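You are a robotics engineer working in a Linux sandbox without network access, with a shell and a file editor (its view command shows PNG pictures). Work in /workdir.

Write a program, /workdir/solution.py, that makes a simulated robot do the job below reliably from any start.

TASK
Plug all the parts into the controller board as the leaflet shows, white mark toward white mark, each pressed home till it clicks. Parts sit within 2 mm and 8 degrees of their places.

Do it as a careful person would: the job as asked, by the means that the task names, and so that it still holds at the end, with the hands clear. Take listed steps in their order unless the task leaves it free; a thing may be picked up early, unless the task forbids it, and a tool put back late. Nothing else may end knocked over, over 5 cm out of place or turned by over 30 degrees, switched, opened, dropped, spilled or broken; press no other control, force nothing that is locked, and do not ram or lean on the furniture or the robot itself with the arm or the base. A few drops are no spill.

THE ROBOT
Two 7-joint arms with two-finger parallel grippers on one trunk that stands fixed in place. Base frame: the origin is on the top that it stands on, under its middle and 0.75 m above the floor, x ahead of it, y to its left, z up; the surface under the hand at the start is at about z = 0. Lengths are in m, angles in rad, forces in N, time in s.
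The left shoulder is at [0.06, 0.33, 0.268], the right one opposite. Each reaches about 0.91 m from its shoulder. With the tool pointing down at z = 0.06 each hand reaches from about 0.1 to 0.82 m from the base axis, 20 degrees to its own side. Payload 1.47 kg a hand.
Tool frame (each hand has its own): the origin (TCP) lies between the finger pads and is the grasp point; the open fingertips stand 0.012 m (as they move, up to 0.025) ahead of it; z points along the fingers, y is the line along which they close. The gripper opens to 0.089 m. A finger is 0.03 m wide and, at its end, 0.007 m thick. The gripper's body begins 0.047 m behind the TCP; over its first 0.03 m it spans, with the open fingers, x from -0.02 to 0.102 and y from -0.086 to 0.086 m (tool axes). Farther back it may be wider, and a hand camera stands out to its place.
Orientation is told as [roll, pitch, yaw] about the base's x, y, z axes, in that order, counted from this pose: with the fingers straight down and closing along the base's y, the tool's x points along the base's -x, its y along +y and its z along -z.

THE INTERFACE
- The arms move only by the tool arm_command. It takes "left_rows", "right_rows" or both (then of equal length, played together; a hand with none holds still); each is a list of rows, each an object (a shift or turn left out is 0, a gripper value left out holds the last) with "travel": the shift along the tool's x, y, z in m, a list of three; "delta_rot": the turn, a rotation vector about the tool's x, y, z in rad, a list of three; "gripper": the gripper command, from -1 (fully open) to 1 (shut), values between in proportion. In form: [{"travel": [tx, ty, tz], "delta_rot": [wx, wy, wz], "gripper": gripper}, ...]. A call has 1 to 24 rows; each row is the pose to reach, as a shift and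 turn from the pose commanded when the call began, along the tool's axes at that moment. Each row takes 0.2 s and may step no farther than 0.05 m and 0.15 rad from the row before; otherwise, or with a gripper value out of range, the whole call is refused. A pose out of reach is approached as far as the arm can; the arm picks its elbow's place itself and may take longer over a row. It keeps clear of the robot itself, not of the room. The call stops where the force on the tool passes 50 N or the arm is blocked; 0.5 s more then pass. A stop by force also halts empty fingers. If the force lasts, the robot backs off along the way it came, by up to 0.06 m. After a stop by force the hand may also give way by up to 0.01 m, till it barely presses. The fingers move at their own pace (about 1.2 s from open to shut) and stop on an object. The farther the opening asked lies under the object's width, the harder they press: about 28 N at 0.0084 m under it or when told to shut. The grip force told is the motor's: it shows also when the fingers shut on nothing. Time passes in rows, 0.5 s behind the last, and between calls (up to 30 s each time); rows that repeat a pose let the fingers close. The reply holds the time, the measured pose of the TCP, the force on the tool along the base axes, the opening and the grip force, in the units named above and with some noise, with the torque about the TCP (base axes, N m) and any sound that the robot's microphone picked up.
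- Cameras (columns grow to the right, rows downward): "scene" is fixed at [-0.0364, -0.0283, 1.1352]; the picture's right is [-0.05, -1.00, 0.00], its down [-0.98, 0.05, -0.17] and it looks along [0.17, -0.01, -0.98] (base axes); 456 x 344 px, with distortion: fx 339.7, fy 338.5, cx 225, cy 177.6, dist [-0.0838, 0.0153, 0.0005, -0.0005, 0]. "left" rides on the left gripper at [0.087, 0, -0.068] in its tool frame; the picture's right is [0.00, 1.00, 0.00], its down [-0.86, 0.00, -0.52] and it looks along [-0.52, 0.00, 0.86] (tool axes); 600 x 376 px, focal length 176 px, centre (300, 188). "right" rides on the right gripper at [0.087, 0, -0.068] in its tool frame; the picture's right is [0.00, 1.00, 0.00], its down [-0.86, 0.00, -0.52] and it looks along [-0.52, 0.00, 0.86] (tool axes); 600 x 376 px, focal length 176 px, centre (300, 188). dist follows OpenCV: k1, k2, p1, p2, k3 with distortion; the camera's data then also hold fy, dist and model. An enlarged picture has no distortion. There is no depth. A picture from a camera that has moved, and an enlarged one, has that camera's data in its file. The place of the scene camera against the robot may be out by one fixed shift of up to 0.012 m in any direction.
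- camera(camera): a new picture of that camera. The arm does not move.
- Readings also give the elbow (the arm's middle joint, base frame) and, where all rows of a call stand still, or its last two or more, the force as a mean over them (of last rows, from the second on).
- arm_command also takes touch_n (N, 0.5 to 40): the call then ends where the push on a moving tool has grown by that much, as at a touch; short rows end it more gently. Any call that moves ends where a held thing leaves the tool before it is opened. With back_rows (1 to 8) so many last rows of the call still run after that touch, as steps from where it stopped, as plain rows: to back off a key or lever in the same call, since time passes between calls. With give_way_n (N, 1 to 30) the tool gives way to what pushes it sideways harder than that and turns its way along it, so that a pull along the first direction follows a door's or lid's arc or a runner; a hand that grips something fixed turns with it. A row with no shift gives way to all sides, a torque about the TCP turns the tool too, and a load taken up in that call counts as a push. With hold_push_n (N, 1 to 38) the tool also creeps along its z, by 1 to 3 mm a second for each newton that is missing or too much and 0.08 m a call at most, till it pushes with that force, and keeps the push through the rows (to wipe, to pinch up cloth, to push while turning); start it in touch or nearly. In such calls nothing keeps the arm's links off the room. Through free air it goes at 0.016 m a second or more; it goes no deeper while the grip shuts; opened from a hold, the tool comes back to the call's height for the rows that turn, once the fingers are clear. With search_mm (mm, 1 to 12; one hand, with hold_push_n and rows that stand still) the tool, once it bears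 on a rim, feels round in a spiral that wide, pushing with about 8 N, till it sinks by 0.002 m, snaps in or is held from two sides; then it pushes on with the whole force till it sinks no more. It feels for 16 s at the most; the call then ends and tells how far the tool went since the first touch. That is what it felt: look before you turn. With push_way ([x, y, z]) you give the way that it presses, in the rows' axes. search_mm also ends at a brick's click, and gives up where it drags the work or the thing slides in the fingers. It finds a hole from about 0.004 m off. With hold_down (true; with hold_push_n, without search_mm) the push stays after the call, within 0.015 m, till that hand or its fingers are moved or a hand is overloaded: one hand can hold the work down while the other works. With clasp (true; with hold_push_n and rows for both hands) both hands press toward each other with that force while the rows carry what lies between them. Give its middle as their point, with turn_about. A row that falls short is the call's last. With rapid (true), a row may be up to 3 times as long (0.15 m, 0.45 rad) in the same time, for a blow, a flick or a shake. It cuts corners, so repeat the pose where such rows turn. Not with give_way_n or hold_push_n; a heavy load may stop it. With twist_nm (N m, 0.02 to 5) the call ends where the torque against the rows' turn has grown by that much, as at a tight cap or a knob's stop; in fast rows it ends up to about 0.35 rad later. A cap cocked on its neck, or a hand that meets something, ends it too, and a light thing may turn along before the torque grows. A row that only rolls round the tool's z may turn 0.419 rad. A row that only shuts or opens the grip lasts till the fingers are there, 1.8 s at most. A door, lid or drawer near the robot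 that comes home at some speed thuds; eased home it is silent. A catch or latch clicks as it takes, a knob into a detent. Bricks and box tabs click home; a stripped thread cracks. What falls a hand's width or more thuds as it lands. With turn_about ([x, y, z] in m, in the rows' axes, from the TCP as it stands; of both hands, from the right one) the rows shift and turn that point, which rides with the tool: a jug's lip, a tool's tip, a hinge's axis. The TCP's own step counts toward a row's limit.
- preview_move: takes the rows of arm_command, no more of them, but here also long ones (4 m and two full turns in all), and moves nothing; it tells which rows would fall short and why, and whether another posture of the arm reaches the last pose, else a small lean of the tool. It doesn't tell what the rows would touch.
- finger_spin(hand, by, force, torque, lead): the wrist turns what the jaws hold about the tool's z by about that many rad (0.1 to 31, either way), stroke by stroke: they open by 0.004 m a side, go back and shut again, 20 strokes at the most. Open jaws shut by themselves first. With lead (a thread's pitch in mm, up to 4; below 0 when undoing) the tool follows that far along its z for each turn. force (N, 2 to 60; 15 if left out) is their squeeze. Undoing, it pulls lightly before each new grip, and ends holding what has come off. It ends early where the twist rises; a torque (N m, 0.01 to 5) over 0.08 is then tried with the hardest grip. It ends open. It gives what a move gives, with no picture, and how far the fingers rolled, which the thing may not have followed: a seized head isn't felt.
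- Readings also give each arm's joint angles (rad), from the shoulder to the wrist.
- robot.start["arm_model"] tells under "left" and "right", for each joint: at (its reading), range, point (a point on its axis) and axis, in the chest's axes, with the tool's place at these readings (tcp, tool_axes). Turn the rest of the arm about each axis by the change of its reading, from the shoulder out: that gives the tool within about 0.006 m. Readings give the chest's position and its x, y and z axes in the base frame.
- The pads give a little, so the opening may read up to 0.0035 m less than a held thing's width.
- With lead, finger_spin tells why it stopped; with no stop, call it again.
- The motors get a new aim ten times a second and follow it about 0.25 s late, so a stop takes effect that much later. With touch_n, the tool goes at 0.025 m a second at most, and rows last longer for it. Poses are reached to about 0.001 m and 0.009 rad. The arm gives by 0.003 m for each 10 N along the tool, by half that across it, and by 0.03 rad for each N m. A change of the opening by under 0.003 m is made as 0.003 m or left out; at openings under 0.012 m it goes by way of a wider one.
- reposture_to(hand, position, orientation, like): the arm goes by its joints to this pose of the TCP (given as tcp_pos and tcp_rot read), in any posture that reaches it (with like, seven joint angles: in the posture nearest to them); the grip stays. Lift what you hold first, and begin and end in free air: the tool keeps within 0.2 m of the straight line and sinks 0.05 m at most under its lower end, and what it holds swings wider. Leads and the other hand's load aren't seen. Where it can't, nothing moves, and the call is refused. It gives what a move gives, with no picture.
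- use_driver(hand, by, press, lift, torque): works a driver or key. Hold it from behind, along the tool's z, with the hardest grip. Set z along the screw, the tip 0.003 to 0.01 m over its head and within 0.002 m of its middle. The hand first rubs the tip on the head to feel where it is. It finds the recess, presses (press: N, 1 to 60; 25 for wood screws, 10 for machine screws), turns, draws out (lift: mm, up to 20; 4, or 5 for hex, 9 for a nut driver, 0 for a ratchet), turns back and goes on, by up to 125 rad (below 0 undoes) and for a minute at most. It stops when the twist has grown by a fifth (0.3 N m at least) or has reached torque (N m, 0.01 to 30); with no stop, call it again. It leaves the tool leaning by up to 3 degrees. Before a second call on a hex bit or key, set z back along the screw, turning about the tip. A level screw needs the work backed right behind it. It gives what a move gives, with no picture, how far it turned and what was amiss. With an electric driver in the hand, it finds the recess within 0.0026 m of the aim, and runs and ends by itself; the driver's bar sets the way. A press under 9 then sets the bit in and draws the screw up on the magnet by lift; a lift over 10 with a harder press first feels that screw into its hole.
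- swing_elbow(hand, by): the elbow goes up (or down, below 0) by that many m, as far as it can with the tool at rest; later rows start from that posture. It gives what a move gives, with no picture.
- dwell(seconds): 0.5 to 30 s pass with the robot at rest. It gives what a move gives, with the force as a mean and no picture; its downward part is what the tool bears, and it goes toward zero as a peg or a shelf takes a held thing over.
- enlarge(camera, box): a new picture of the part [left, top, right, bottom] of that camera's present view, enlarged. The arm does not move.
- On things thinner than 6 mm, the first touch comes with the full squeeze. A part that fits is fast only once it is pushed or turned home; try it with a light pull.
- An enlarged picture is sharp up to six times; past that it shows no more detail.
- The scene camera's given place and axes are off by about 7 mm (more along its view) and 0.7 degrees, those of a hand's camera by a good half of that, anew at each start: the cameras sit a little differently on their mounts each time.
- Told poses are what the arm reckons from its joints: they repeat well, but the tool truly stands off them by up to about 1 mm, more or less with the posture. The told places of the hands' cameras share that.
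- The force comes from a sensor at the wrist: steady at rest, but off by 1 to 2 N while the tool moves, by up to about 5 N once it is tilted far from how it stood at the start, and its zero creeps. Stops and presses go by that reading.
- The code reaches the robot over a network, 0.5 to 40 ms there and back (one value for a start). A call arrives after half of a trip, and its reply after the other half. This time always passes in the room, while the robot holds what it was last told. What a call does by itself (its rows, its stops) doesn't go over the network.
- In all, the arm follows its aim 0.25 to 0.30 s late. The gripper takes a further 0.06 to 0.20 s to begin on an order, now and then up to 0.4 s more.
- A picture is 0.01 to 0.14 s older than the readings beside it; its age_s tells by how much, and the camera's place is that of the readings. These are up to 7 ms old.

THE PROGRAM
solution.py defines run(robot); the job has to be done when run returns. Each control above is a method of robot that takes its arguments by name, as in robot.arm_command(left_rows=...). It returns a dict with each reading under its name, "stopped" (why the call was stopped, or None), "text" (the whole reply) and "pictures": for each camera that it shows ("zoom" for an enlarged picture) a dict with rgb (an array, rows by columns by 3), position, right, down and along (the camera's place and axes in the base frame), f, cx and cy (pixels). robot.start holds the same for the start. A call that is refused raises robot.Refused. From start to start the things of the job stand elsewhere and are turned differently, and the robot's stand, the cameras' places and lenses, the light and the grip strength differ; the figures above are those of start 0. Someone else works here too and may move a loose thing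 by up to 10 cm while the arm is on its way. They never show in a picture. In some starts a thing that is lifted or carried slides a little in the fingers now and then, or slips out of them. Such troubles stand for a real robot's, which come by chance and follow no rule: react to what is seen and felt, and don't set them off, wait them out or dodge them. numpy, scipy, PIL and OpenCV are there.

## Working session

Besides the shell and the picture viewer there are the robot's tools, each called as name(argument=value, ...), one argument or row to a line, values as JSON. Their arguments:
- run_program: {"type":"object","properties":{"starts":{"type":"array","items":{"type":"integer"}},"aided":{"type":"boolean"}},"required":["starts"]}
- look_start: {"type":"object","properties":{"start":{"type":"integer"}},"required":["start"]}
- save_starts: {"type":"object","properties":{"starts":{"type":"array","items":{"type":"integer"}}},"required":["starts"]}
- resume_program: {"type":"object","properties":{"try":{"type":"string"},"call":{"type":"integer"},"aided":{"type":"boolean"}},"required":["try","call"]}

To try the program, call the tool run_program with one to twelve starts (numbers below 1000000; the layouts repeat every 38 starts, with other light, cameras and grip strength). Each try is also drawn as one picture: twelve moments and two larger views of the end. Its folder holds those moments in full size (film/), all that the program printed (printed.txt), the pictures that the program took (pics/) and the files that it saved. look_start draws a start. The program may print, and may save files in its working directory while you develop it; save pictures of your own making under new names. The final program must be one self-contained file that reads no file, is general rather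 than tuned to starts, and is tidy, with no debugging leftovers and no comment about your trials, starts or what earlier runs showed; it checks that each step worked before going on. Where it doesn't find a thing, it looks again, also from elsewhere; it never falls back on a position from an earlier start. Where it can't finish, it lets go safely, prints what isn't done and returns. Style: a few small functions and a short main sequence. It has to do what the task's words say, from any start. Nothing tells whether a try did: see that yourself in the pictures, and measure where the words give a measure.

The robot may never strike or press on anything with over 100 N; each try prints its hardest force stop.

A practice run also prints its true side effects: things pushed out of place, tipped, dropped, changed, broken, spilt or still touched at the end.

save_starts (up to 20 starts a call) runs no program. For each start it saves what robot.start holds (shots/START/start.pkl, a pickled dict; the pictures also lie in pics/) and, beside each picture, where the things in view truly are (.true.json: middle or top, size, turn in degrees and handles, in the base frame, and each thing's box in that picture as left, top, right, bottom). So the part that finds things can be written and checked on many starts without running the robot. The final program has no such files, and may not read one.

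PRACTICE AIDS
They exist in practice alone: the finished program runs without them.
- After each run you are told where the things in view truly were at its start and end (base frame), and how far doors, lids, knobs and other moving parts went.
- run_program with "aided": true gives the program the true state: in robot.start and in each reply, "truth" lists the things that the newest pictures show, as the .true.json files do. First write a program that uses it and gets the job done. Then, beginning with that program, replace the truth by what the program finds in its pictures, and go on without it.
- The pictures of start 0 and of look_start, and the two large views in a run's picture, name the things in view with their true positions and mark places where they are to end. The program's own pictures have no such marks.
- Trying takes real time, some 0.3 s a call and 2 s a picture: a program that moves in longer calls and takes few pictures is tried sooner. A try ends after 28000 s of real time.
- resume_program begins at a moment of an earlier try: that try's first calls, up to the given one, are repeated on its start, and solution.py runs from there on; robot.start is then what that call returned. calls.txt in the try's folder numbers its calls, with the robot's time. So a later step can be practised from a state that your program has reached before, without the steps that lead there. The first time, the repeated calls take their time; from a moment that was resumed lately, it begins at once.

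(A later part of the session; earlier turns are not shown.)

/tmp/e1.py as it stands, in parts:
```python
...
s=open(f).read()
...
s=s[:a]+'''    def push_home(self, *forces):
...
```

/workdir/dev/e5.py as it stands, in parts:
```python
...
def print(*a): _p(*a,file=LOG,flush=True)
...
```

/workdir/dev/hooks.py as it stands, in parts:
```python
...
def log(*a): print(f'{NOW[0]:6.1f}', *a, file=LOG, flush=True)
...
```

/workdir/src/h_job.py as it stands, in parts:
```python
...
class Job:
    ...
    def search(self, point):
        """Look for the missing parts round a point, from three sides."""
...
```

View /tmp/a.png

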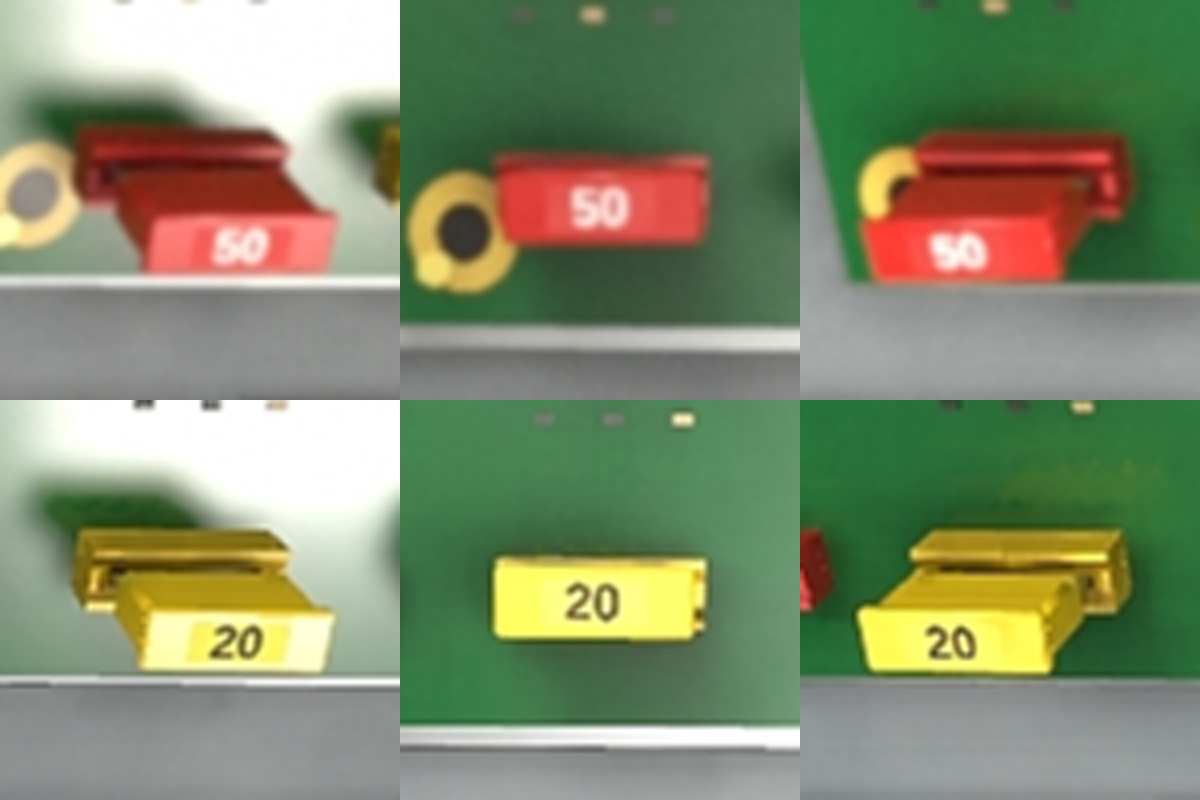

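```bash
cd /workdir && cat > dev/t_press.py <<'EOF'
import glob,re,numpy as np,collections
num=lambda s:np.array(s.split(),float)
pos=lambda l:num(re.search(r'(?:arm|rep) . \[([^\]]*)\]',l)[1])
D=collections.defaultdict(list)
for f in sorted(glob.glob('/workdir/runs/02*/log.txt')):
    L=[l for l in open(f) if 'YAW' not in l]
    for i,l in enumerate(L):
        if ' TAKE ' in l: kind=l.split('TAKE')[1].strip()
        if ' PLAN ' in l and 'SEAT' in l: plan=l
        if ' rep ' in l: q=re.findall(r'\[([^\]]*)\]',l)[-1]
        if ' SIGHT ' in l: sg=re.search(r'err \[([^\]]*)\] yaw (\S+) tilt (\S+)',l)
        if ' HOME ' in l: home=num(re.search(r'\[(.*)\]',l)[1]); j=i
        if ' INSERT ' in l and 'fuse' in kind:
            t=[x for x in L[j:i] if "'touch_n': 4" in x][0]; ps=[x for x in L[j:i] if 'hold_push' in x]
            print(f.split('/')[-2][1:],kind[0],re.findall(r'tilt (-?\d+) yaw (-?\d+)',plan)[1],re.search(r' w (\S+)',plan)[1],'q',re.sub(' +',' ',q),'| err',sg and (re.sub(' +',' ',sg[1]),sg[3]),'touch %.1f'%(pos(t)-home)[2],' '.join('%.1f/%.1f'%tuple((pos(x)-home)[[0,2]]) for x in ps[:3]),l.split()[2][0],l.split()[3])
        if ' PRESS ' in l:
            top=float(l.split()[-1]); t=next(x for x in L[i:] if "'touch_n': 4" in x); D[kind].append(round(pos(t)[2]-top,1))
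for k in D: print(k,' '.join(map(str,sorted(D[k]))))
EOF
python dev/t_press.py | tr -d "'"
```

```text
20_start11 y (30, 0) 27.5 q  0.8 -0.2 0.1 2.7 -0.9 0.5 -1.5 | err (1.9 0.4 3.3, 1) touch 7.5 -0.4/4.2 -0.4/1.0 -0.5/1.0 T click
20_start11 r (30, 9) 27.5 q  1.2 0.4 -0.3 2. -0.6 0.7 -1.5 | err (2.5 0.1 2.1, 1) touch 6.2 0.0/0.8 0.5/1.3 T click
20_start2 y (-0, -90) 10.0 q  0.5 -0.2 -0.2 2.6 -0.1 0.8 -1.3 | err (0.1 2. 0.3, 0) touch 8.8 0.1/4.0 0.2/-0.6 -0.9/-0.5 T click
20_start2 r (30, -0) 27.5 q -0.3 -0.3 0.4 2.6 -2.9 -0.3 -0.1 | err (1.6 0.3 1.8, 1) touch 8.5 0.0/1.9 -0.7/1.4 0.0/2.3 T silent
21_start21 y (30, 0) 27.5 q  0.4 -0.1 0.4 2.6 -0.9 0.4 -1.6 | err ( 1.8 -0.1 0.4, 1) touch 7.3 -1.6/2.4 -2.5/1.1 -0.9/2.9 T silent
22_start21 y (30, 1) 27.5 q  0.4 -0.2 0.4 2.6 -0.9 0.4 -1.6 | err ( 2.5 -0.4 1.1, 1) touch 7.5 -2.1/2.4 -2.5/0.5 -1.5/1.7 T silent
22_start21 r (38, 1) 29.5 q  0.8 -0. 0.1 2.5 -1.2 0.6 -1.3 | err ( 1.5 -0.6 1.4, 1) touch 5.0 -1.2/-2.0 -0.7/-1.7 T click
22_start3 y (30, 0) 27.5 q  0.7 0.2 0.2 2.3 -0.9 0.6 -1.4 | err ( 1.3 -0.1 2. , 1) touch 9.4 -0.7/3.1 -1.2/0.4 0.0/1.3 T silent
22_start30 y (38, 0) 29.5 q  1.3 0.6 -0.2 1.6 -0.7 0.8 -1.4 | err ( 0.8 -1.2 0.1, 1) touch 4.4 -2.0/0.8 -2.6/-5.7 -0.8/-4.1 T click
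22_start30 r (30, -0) 29.5 q  1.3 0.8 -0.2 1.3 -0.4 0.9 -1.7 | err ( 1. -1.7 1. , 3) touch 5.9 -1.0/1.9 -1.5/-3.6 0.2/-2.4 T click
22_start7 y (-0, -90) 10.0 q  0.5 -0.2 -0.2 2.6 -0.1 0.8 -1.2 | err ( 0.3 1.2 -0.4, 1) touch 8.5 0.3/4.0 0.1/-0.3 -0.8/-0.5 T click
22_start7 r (38, 0) 29.5 q  1. 0.8 0.5 1.3 -1.1 1.1 -1.4 | err (1. 0. 1.4, 1) touch 5.7 -1.1/3.0 -1.4/-3.0 0.2/-1.4 T click
24_start39 y (30, 0) 27.5 q  0.7 0.1 0.3 2.3 -0.9 0.6 -1.4 | err (1.5 0. 0.6, 1) touch 7.4 0.1/3.8 0.0/1.0 -0.9/0.2 T silent
24_start39 r (30, 0) 27.5 q  1.2 -0.2 -0.5 2.7 -1.1 0.5 -1.5 | err (1.5 1.1 2.2, 2) touch 8.0 -0.7/6.3 -1.2/3.8 -1.7/0.9 T silent
24_start43 y (30, 90) 10.0 q  0.6 0.1 0.1 2.2 -0.4 1.2 -0.7 | err (-0.2 1.1 2.4, 1) touch 6.6 1.2/5.4 1.2/0.4 0.8/0.7 T click
24_start43 r (30, 0) 29.5 q  1.2 0.2 -0.1 2.1 -0.7 0.7 -1.5 | err (0.9 0.1 1.3, 1) touch 5.3 0.2/4.1 -0.6/2.2 -1.4/-7.3 T click
24_start49 y (30, 1) 27.5 q  0.9 -0.2 0.1 2.7 -0.9 0.5 -1.5 | err (1.8 0.4 1.2, 1) touch 6.4 0.1/5.0 -0.2/2.9 -0.8/0.9 T silent
24_start49 r (30, 1) 29.5 q  0.7 -0.4 0.1 2.8 -0.8 0.5 -1.7 | err (2.4 0.2 1.3, 1) touch 5.8 -0.4/4.7 -0.8/2.9 -0.8/-3.7 T click
24_start52 y (30, 1) 27.5 q  0.5 -0.1 0.3 2.6 -0.9 0.4 -1.6 | err (0.4 0.6 1.5, 1) touch 8.2 -0.7/6.2 -1.3/3.8 -2.1/-0.6 T silent
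24_start52 r (30, 1) 27.5 q  0.9 0.2 0.1 2.2 -0.8 0.6 -1.4 | err ( 1.1 -0.3 2.1, 1) touch 7.4 -1.7/5.7 -2.3/2.9 -2.9/0.9 T silent
24_start55 y (30, 0) 27.5 q  1.3 0.1 -0.2 2.3 -0.8 0.7 -1.4 | err ( 1.1 -0.8 0.2, 1) touch 7.0 -1.4/5.1 -2.1/2.9 -2.2/-0.4 T silent
24_start55 r (30, -89) 10.0 q  1. 0.1 -0.2 2.3 -0.4 1.2 -0.6 | err ( 0.1 -1.3 1.2, 1) touch 5.6 -0.2/3.9 -0.6/0.3 -1.0/0.5 T click
24_start58 y (38, 1) 27.5 q  1. 0.1 0. 2.4 -1.1 0.6 -1.2 | err (0.6 0.5 1.4, 1) touch 6.7 -0.1/5.9 -1.0/3.4 -0.7/-1.4 T click
24_start58 r (38, 1) 29.5 q  0.5 -0.3 0.2 2.7 -1.2 0.4 -1.3 | err (0.6 0.9 2.5, 1) touch 7.1 -0.8/5.4 -1.1/2.9 -1.4/-7.2 T click
24_start61 y (30, 0) 29.5 q  1.2 -0.2 -0.4 2.6 -1. 0.5 -1.6 | err (1.7 0.1 0.4, 2) touch 7.5 -1.5/4.4 -2.3/2.4 -2.3/-7.5 T click
24_start61 r (30, 0) 27.5 q  1.2 0. -0.3 2.4 -0.9 0.5 -1.5 | err (1.4 0.4 2.7, 1) touch 6.9 -0.5/4.7 -1.1/2.8 -1.4/-0.3 T click
24_start66 y (38, 0) 29.5 q  1.4 0.6 -0.2 1.6 -0.7 0.8 -1.4 | err ( 1.4 -0.2 2.4, 2) touch 6.2 -0.6/5.4 -1.4/2.9 -1.9/-8.4 T click
24_start66 r (30, 0) 27.5 q -0.3 -0.3 0.4 2.6 -2.9 -0.3 -0.1 | err ( 0. -0.3 5.9, 4) touch 9.3 1.1/8.3 0.3/6.8 0.8/7.2 T click
25_start42 y (-60, 180) 29.5 q  0.1 0.4 1.1 2.4 -1.8 1.2 2.4 | err (-1.7 0.5 2.6, 1) touch 7.2 -0.1/5.7 -0.6/3.6 -1.7/-4.7 T click
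25_start42 r (30, 0) 27.5 q  0.1 0. 0.7 2.4 -0.9 0.5 -1.5 | err (0.2 1.3 1.7, 1) touch 7.3 -0.2/6.2 -0.7/4.0 -1.3/0.2 T silent
25_start48 y (38, -0) 29.5 q  1.2 0.4 -0.1 1.9 -0.9 0.7 -1.3 | err (0.8 0.1 2.7, 1) touch 7.4 -0.1/6.3 -0.7/4.2 -2.8/-5.4 T click
25_start48 r (38, 0) 29.5 q  0. -0.4 0.6 2.8 -1. 0.2 -1.6 | err (1.5 0.5 1.3, 1) touch 6.2 -0.2/4.3 -0.8/2.7 -1.1/-7.0 T click
25_start50 y (30, 0) 27.5 q -0.9 -0.6 1.2 2.5 -2.2 -0.5 -0.3 | err ( 0.3 -0.8 0.5, 1) touch 5.3 -1.8/4.5 -2.4/2.3 -2.6/1.0 T silent
25_start50 r (-60, 180) 29.5 q  0.3 -0.3 0.6 2.8 -1.9 0.7 2.6 | err (-1.3 -0.3 4.2, 2) touch 8.5 -0.4/6.8 -1.7/5.3 -1.7/5.3 T click
25_start54 y (30, 0) 27.5 q  0.2 -0.3 0.3 2.8 -0.8 0.2 -1.8 | err ( 1.6 -0.4 2.5, 1) touch 7.2 0.0/4.9 -0.7/2.8 -1.2/0.8 T silent
25_start54 r (30, 0) 27.5 q  1.3 -0.7 -1. 2.9 -1.5 0.7 -1.6 | err ( 2.3 -0. 2.1, 1) touch 5.8 0.3/3.6 -0.1/1.2 -0.7/0.4 T silent
25_start60 y (-53, 180) 29.5 q  1.4 0.1 -0.4 2.4 -1.5 0.8 2.3 | err (0.3 1. 2.1, 1) touch 7.0 -0.9/5.9 -2.0/3.4 -2.0/-5.6 T click
25_start60 r (38, 0) 29.5 q  0.8 -0.2 -0.1 2.7 -1.3 0.5 -1.3 | err (2.6 0.3 3.2, 1) touch 7.2 -0.7/5.2 -1.1/-0.1 -1.1/-0.1 T click
25_start63 y (-0, -90) 10.0 q  0.7 0.2 0.2 2.1 -0. 0.9 -0.7 | err (0. 0.9 0.5, 1) touch 5.8 -0.7/4.5 -0.9/-0.5 -0.9/-0.5 T click
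25_start63 r (38, -0) 29.5 q  2. -0.1 -1. 2.5 -1.2 0.6 -1.2 | err (0.6 0.1 0.6, 1) touch 4.6 -0.6/3.0 -1.3/-2.4 -1.4/-2.4 T click
25_start69 y (38, 0) 27.5 q -0. -0.1 0.8 2.6 -1.2 0.4 -1.2 | err (1. 0.4 1.3, 1) touch 6.5 -0.7/5.3 -1.2/2.8 -1.5/2.0 T silent
25_start69 r (30, -0) 27.5 q  1.3 0.1 -0.5 2.4 -0.9 0.5 -1.5 | err ( 1. -0.6 0.4, 1) touch 4.9 -0.5/2.9 -0.9/2.0 -1.8/1.2 T silent
25_start75 y (-60, -180) 29.5 q  0.4 -0.1 0.6 2.7 -1.8 0.8 2.6 | err (-0.6 0.5 1.4, 1) touch 5.6 0.1/4.0 -0.5/1.8 -1.9/-3.1 T click
25_start75 r (-53, -180) 29.5 q -0.6 -0.8 1.5 2.6 -0.6 0.1 1.8 | err (-1.3 -0.1 6.5, 1) touch 10.7 -1.8/9.1 -1.8/9.1 -1.8/9.1 T silent
relay 0.8 0.9 1.0 1.1 1.1 1.2 1.2 1.2 1.2 1.2 1.2 1.3 1.3 1.3 1.3 1.3 1.3 1.3 1.3 1.3 1.3 1.4 1.4 1.4 1.4 1.4 1.4 1.4 1.4 1.4 1.4 1.5 1.5 1.5 1.5 1.5 1.5 1.5 1.5 1.5 1.5 1.5 1.6 1.6 1.6 1.6 1.6 1.7 1.7 1.7 1.8 1.8 1.8 1.9 1.9 1.9 2.2 2.4
capacitor -0.7 -0.5 -0.5 -0.4 -0.3 -0.1 -0.1 -0.1 -0.1 -0.1 0.0 0.0 0.0 0.0 0.0 0.0 0.0 0.0 0.1 0.1 0.1 0.1 0.1 0.2 0.2 0.3 0.3 0.3 0.4 0.5 0.5 0.6 0.7 0.7 0.9 0.9 1.0 1.0 1.1 1.1 1.1 1.1 1.2 1.3 1.4
motor driver 1.1 1.5 1.9
buzzer 0.5 0.5 0.6 0.7 0.7 0.7 0.7 0.8 0.8 0.8 0.8 0.8 0.9 0.9 0.9 1.0 1.0 1.1 1.1 1.1 1.4 1.7
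red fuse 0.8 1.8 2.4 2.5 2.7 4.2 6.0
processor 2.4 2.5 2.5 2.6 2.6 2.8 2.8 2.9 2.9 3.0 3.3
yellow fuse 0.6 0.8 1.7 1.9 2.0 2.5 3.2 3.4 4.5 6.2
knob -0.2 -0.1 0.2 1.3
display 0.7 1.0 1.1 1.3 1.3 1.7 1.8 2.0 2.2
3-way plug 1.0 1.2 1.4 2.3
2-way plug 1.1 1.2 1.4
4-way plug 0.8 1.2 1.2 1.5 1.7 1.8 2.1
```

```bash
cd /workdir && wc -l src/*.py && cat src/a_head.py src/b_kin.py src/c_parts.py
```

```text
   73 src/a_head.py
   48 src/b_kin.py
  137 src/c_parts.py
  125 src/d_view.py
  447 src/e_find.py
  252 src/f_plan.py
  236 src/g_arm.py
  246 src/h_job.py
 1564 total
"""Plug the loose parts into the controller board, in the leaflet's order, mark toward mark.

The hand cameras are calibrated on the board's white marks and map the table. Each part is found by
matching its shape to the pictures, stood up if it lies, and pressed into its socket till it clicks.
Poses are 4 x 4 matrices in the base frame; lengths are in metres unless a table says mm.
"""
import re
from collections import Counter, namedtuple
from contextlib import suppress
from functools import cached_property
from itertools import cycle, pairwise, product

import cv2
import numpy as np
from scipy.optimize import least_squares, linear_sum_assignment, minimize
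from scipy.sparse.csgraph import dijkstra
from scipy.spatial.transform import Rotation

MM = 0.001
UP = np.array([0, 0, 1.0])


# ---------------------------------------------------------------- geometry

def turn(axis, angle):
    """Rotation matrices about one coordinate axis."""
    angle = np.asarray(angle, float)
    matrix = np.zeros(angle.shape + (3, 3))
    i, j = (axis + 1) % 3, (axis + 2) % 3
    matrix[..., axis, axis] = 1
    matrix[..., i, i] = matrix[..., j, j] = np.cos(angle)
    matrix[..., j, i] = np.sin(angle)
    matrix[..., i, j] = -np.sin(angle)
    return matrix


def pose(position=(0, 0, 0), rotation=np.eye(3)):
    matrix = np.eye(4)
    matrix[:3, :3], matrix[:3, 3] = rotation, position
    return matrix


def apply(frame, points):
    return np.asarray(points) @ frame[:3, :3].T + frame[:3, 3]


def raised(frame, height):
    return pose((0, 0, height)) @ frame


def rotvec(rotation):
    return Rotation.from_matrix(rotation).as_rotvec()


def close(first, second, distance, angle):
    """Whether two poses differ by less than a distance and an angle."""
    return (np.linalg.norm(first[:3, 3] - second[:3, 3]) < distance
            and (first[:3, :3] * second[:3, :3]).sum() > 1 + 2 * np.cos(angle))


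def wrap(angle):
    return (angle + np.pi) % (2 * np.pi) - np.pi


def grid(*axes):
    return np.stack(np.meshgrid(*axes, indexing='ij'), -1)


def sheet(corner, shape, grain):
    """A level grid of points, rows along x and columns along y."""
    return corner + grain * grid(np.arange(shape[0]), np.arange(shape[1]), [0])[:, :, 0]


# ---------------------------------------------------------------- the arms' build

SIDES = {'left': 1, 'right': -1}
SHOULDER = {side: np.array([0.06, 0.33 * sign, 0.268]) for side, sign in SIDES.items()}
JOINT_SIGN = {'left': np.array([-1, 1, -1, 1, -1, 1, -1]), 'right': np.ones(7)}
UPPER_ARM, FOREARM, HAND = np.array([[0.0525, 0, 0.293], [-0.0775, 0, 0.3425], [-0.076, 0, 0.2468]])
JOINT_LOW = np.array([-3.054, -2.024, -3.054, -0.05, -3.054, -1.658, -3.054])
JOINT_HIGH = np.array([3.054, 2.059, 3.054, 3.159, 3.054, 3.106, 3.054])
DOWN = np.diag([-1.0, 1.0, -1.0])
CAMERA = np.array([0.087, 0, -0.068])


def forward(side, joints):
    """Elbow, wrist, TCP and tool axes at these joint angles."""
    q = np.moveaxis(joints * JOINT_SIGN[side], -1, 0)
    upper = turn(2, q[0]) @ turn(1, q[1]) @ turn(2, q[2])
    fore = upper @ turn(1, q[3])
    hand = fore @ turn(2, q[4]) @ turn(1, q[5])
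    elbow = SHOULDER[side] + upper @ UPPER_ARM
    wrist = elbow + fore @ FOREARM
    return elbow, wrist, wrist + hand @ HAND, hand @ turn(2, q[6] + np.pi)


def inverse(side, tool):
    """The postures that reach a tool pose without folding the arm onto itself, sampled over the last joint."""
    q7, branch = grid(np.linspace(-3, 3, 121), [1, -1]).reshape(-1, 2).T
    hand = tool[:3, :3] @ turn(2, np.pi - q7)
    reach = tool[:3, 3] - hand @ HAND - SHOULDER[side]
    a, b = np.linalg.norm(UPPER_ARM), np.linalg.norm(FOREARM)
    with np.errstate(invalid='ignore'):
        q4 = np.arccos(UPPER_ARM @ FOREARM / a / b) + np.arccos(((reach ** 2).sum(1) - a * a - b * b) / (2 * a * b))
        x, y, z = np.einsum('nji,nj->in', hand, reach)
        q6 = branch * np.arccos((turn(1, -q4) @ UPPER_ARM + FOREARM)[:, 2] / np.hypot(x, z)) - np.arctan2(x, z)
        q5 = np.pi - np.arctan2(y, x * np.cos(q6) + z * np.sin(q6))
        upper = hand @ turn(1, -q6) @ turn(2, -q5) @ turn(1, -q4)
        q = np.stack([np.arctan2(upper[:, 1, 2], upper[:, 0, 2]), np.arccos(upper[:, 2, 2]),
                      np.arctan2(upper[:, 2, 1], -upper[:, 2, 0]), q4, q5, q6, q7], 1)
        q = wrap(np.vstack([q, q * [1, -1, 1, 1, 1, 1, 1] + [np.pi, 0, np.pi, 0, 0, 0, 0]])) * JOINT_SIGN[side]
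        folded = q[:, 3] + 0.25 * np.maximum(np.abs(q[:, 5] - 1.1) - 0.7, 0) > 2.95
        return q[((q > JOINT_LOW + 0.06) & (q < JOINT_HIGH - 0.06)).all(1) & ~folded]


def viewpoint(camera, yaw, pitch):
    """The tool pose that puts the hand's camera at a point."""
    rotation = turn(2, yaw) @ turn(1, pitch) @ DOWN
    return pose(camera - rotation @ CAMERA, rotation)


# ---------------------------------------------------------------- the parts' shapes (mm)
# A part's frame has its origin under the middle of its foot, z up, and the white mark toward -x.

HUES = {'blue': 220, 'green': 135, 'red': 1, 'yellow': 52, 'brown': 20, 'orange': 29, 'purple': 264, 'screen': 70}
COLOURS = ['floor', *HUES, 'black', 'metal', 'mark', 'hole']
Face = namedtuple('Face', 'colour corners normal')


def box(colour, depth, width, low, high, x=0, y=0):
    """The faces of a box; one of no depth or height is a patch on another's face."""
    corners = MM * grid([x - depth / 2, x + depth / 2], [y - width / 2, y + width / 2], [low, high])
    sides = [(2, 1)] if low == high else [(0, int(x > 0))] if depth == 0 else product(range(3), (0, 1))
    return [Face(colour, corners.take(end, axis).reshape(4, 3)[[0, 1, 3, 2]], (2 * end - 1) * np.eye(3)[axis])
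            for axis, end in sides]


def drum(colour, diameter, low, high):
    """The mantle, which has no one normal, and the ends of a cylinder; one of no height is a round patch."""
    ring = turn(2, np.arange(24) * np.pi / 12)[:, :, 0] * diameter / 2
    foot, top = MM * (ring + (0, 0, low)), MM * (ring + (0, 0, high))
    faces = [Face(colour, np.vstack([foot, top]), np.zeros(3)), Face(colour, foot, -UP), Face(colour, top, UP)]
    return faces[2:] if low == high else faces


def shell(low, high, step):
    """Points all over the faces of a box."""
    points = grid(*(np.linspace(a, b, int((b - a) / step) + 2) for a, b in zip(low, high)))
    return points[(np.isclose(points, low) | np.isclose(points, high)).any(3)]


def skin(solid, round):
    """Points all over a solid."""
    corners = np.vstack([face.corners for face in solid])
    if round:
        return np.linspace(corners[:24], corners[24:48], 24).reshape(-1, 3)
    return shell(corners.min(0), corners.max(0), 1.5 * MM)


class Kind:
    """A kind of part: its telling colour, its solids as lists of faces and how many turns of it look alike.

    Its socket's rim and, once it is seated, its foot lie so many mm over the board; the socket is wider by a wall.
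    """

    def __init__(self, name, colour, solids, turns=1, round=False, rim=8, foot=4, wall=2.5):
        self.name, self.colour, self.turns, self.round = name, colour, turns, round
        self.rim, self.foot, self.wall = rim * MM, foot * MM, wall * MM
        self.faces = [face for solid in solids for face in solid]
        self.corners = np.vstack([face.corners for face in self.faces])
        self.ends = np.cumsum([0] + [len(face.corners) for face in self.faces])
        self.normals = np.array([face.normal for face in self.faces])
        self.levels = np.array([solid[0].corners[:, 2].mean() for solid in solids for _ in solid])
        self.colours = np.array([0] + [COLOURS.index(face.colour) for face in self.faces])
        self.tints = {face.colour for face in self.faces}
        self.size = np.ptp(self.corners, axis=0)
        self.middle, self.area = self.size * UP / 2, (self.size / MM).prod() ** (2 / 3)
        self.spot = np.vstack([face.corners for face in self.faces if face.colour == colour]).mean(0)
        self.skin = np.vstack([skin(solid, round) for solid in solids])
        sides = [0] if round else np.arange(4 // turns) * np.pi / 2
        self.rests = [np.eye(3), *(self.settle(turn(2, side)) for side in sides), turn(1, np.pi)]

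    def settle(self, roll):
        """How the part lies on one of its sides."""
        leans = turn(1, np.radians(np.arange(-115, -65, 0.5))) @ roll
        return leans[np.argmax(((self.corners - self.middle) @ leans[:, 2].T).min(0))]

    def resting(self, rotation, x, y, floor):
        """The pose in which the part, turned so, has its middle over a point and rests on a level."""
        shift = -rotation @ self.middle
        return pose((x + shift[0], y + shift[1], floor - (self.corners @ rotation[2]).min()), rotation)

    def alike(self, first, second):
        """Whether two poses are turned so much the same that they call for the same handling."""
        across, upright = first[:3, 0] @ second[:3, 0], first[2, 2] > 0.7
        if first[:3, 2] @ second[:3, 2] < 0.9:
            return False
        if upright and self.turns == 1:
            return across > 0.9
        return self.round or abs(across) > 0.9


def plug(ways):
    width = 0.8 + 7.6 * ways
    body = box('green', 15, width, 8, 23.7) + box('mark', 4, 11, 23.7, 23.7, -5.3)
    for y in 7.5 * (np.arange(ways) - (ways - 1) / 2):
        body += box('hole', 0, 4.4, 11.8, 16.6, 7.5, y) + box('metal', 4, 4, 23.7, 23.7, 1.5, y)
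    return Kind(f'{ways}-way plug', 'green', [box('green', 12, width - 1.3, 0, 8), body])


def fuse(colour):
    blades = [box('metal', 2, 8, 0, 9, y=y) for y in (-8.5, 8.5)]
    solids = [*blades, box(colour, 8, 27.5, 9, 28), box(colour, 10, 29.5, 28, 31)]
    return Kind(f'{colour} fuse', colour, solids, turns=2, rim=11)


PLUGS, FUSES = [plug(ways) for ways in (2, 3, 4)], [fuse('yellow'), fuse('red')]
RELAY = Kind('relay', 'blue', [
    box('black', 27, 21, 0, 7),
    box('blue', 28, 22, 7, 33.5) + box('mark', 4.4, 13, 33.5, 33.5, -10.7) + box('mark', 3, 14.5, 33.5, 33.5, 4.4)])
CAPACITOR = Kind('capacitor', 'brown', [
    drum('brown', 21.8, 0, 35) + drum('metal', 17, 35.5, 35.5) + box('mark', 5, 6.5, 35.9, 35.9, -8.3)
    + box('mark', 0, 6, 2, 34, -10.9)], round=True)
DRIVER = Kind('motor driver', 'red', [
    box('black', 21, 15.5, 0, 8), box('red', 23, 17, 8, 10) + box('mark', 4, 12, 10, 10, -9),
    box('red', 16, 15, 10, 22.6, 1.8)])
BUZZER = Kind('buzzer', 'black', [drum('black', 24.7, 0, 19) + drum('mark', 5, 19, 19)], turns=12, round=True)
PROCESSOR = Kind('processor', 'purple', [
    box('black', 24, 50, 0, 9), box('purple', 27, 53, 9, 11) + box('mark', 4.5, 14.5, 11, 11, -11),
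    box('metal', 18, 22, 11, 14, y=7.5), box('metal', 8, 8, 11, 14.5, y=-22.5)])
KNOB = Kind('knob', 'orange', [drum('orange', 20.7, 0, 18) + box('mark', 9, 3, 18.9, 18.9, -5.6)],
            round=True, rim=19, foot=9, wall=-2)
DISPLAY = Kind('display', 'screen', [
    box('black', 27, 54, 0, 8),
    box('blue', 31, 57.5, 8, 17.7) + box('screen', 19, 50, 17.7, 17.7, 3) + box('mark', 4, 14, 17.7, 17.7, -12)])


class Socket(namedtuple('Socket', 'kind x y')):
    """The kind of part that a socket takes and its place in the board's frame (mm)."""

    def seat(self, board):
        return board @ pose((self.x * MM, self.y * MM, self.kind.foot))

    def corners(self, board):
        outline = self.kind.corners * (*(1 + 2 * self.kind.wall / self.kind.size[:2]), 0) + (self.x * MM, self.y * MM, 0)
        return apply(board, np.vstack([outline, outline + self.kind.rim * UP]))

    def tints(self):
        return {self.kind.colour} if self.kind in PLUGS + FUSES else set()


# In the leaflet's order.
SOCKETS = [Socket(kind, x, y) for kind, x, row in (
    (PLUGS[0], 82, [110]), (PLUGS[1], 82, [60]), (PLUGS[2], 82, [5]), (FUSES[0], 82, [-58]), (FUSES[1], 82, [-112]),
    (RELAY, 25.7, [110, 60, 10]), (CAPACITOR, 27.6, [-55, -110]), (DRIVER, -27.1, [110, 60]), (BUZZER, -27.1, [-110]),
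    (PROCESSOR, -27.1, [-22]), (KNOB, -75.8, [-25, -95]), (DISPLAY, -77.8, [80])) for y in row]
```

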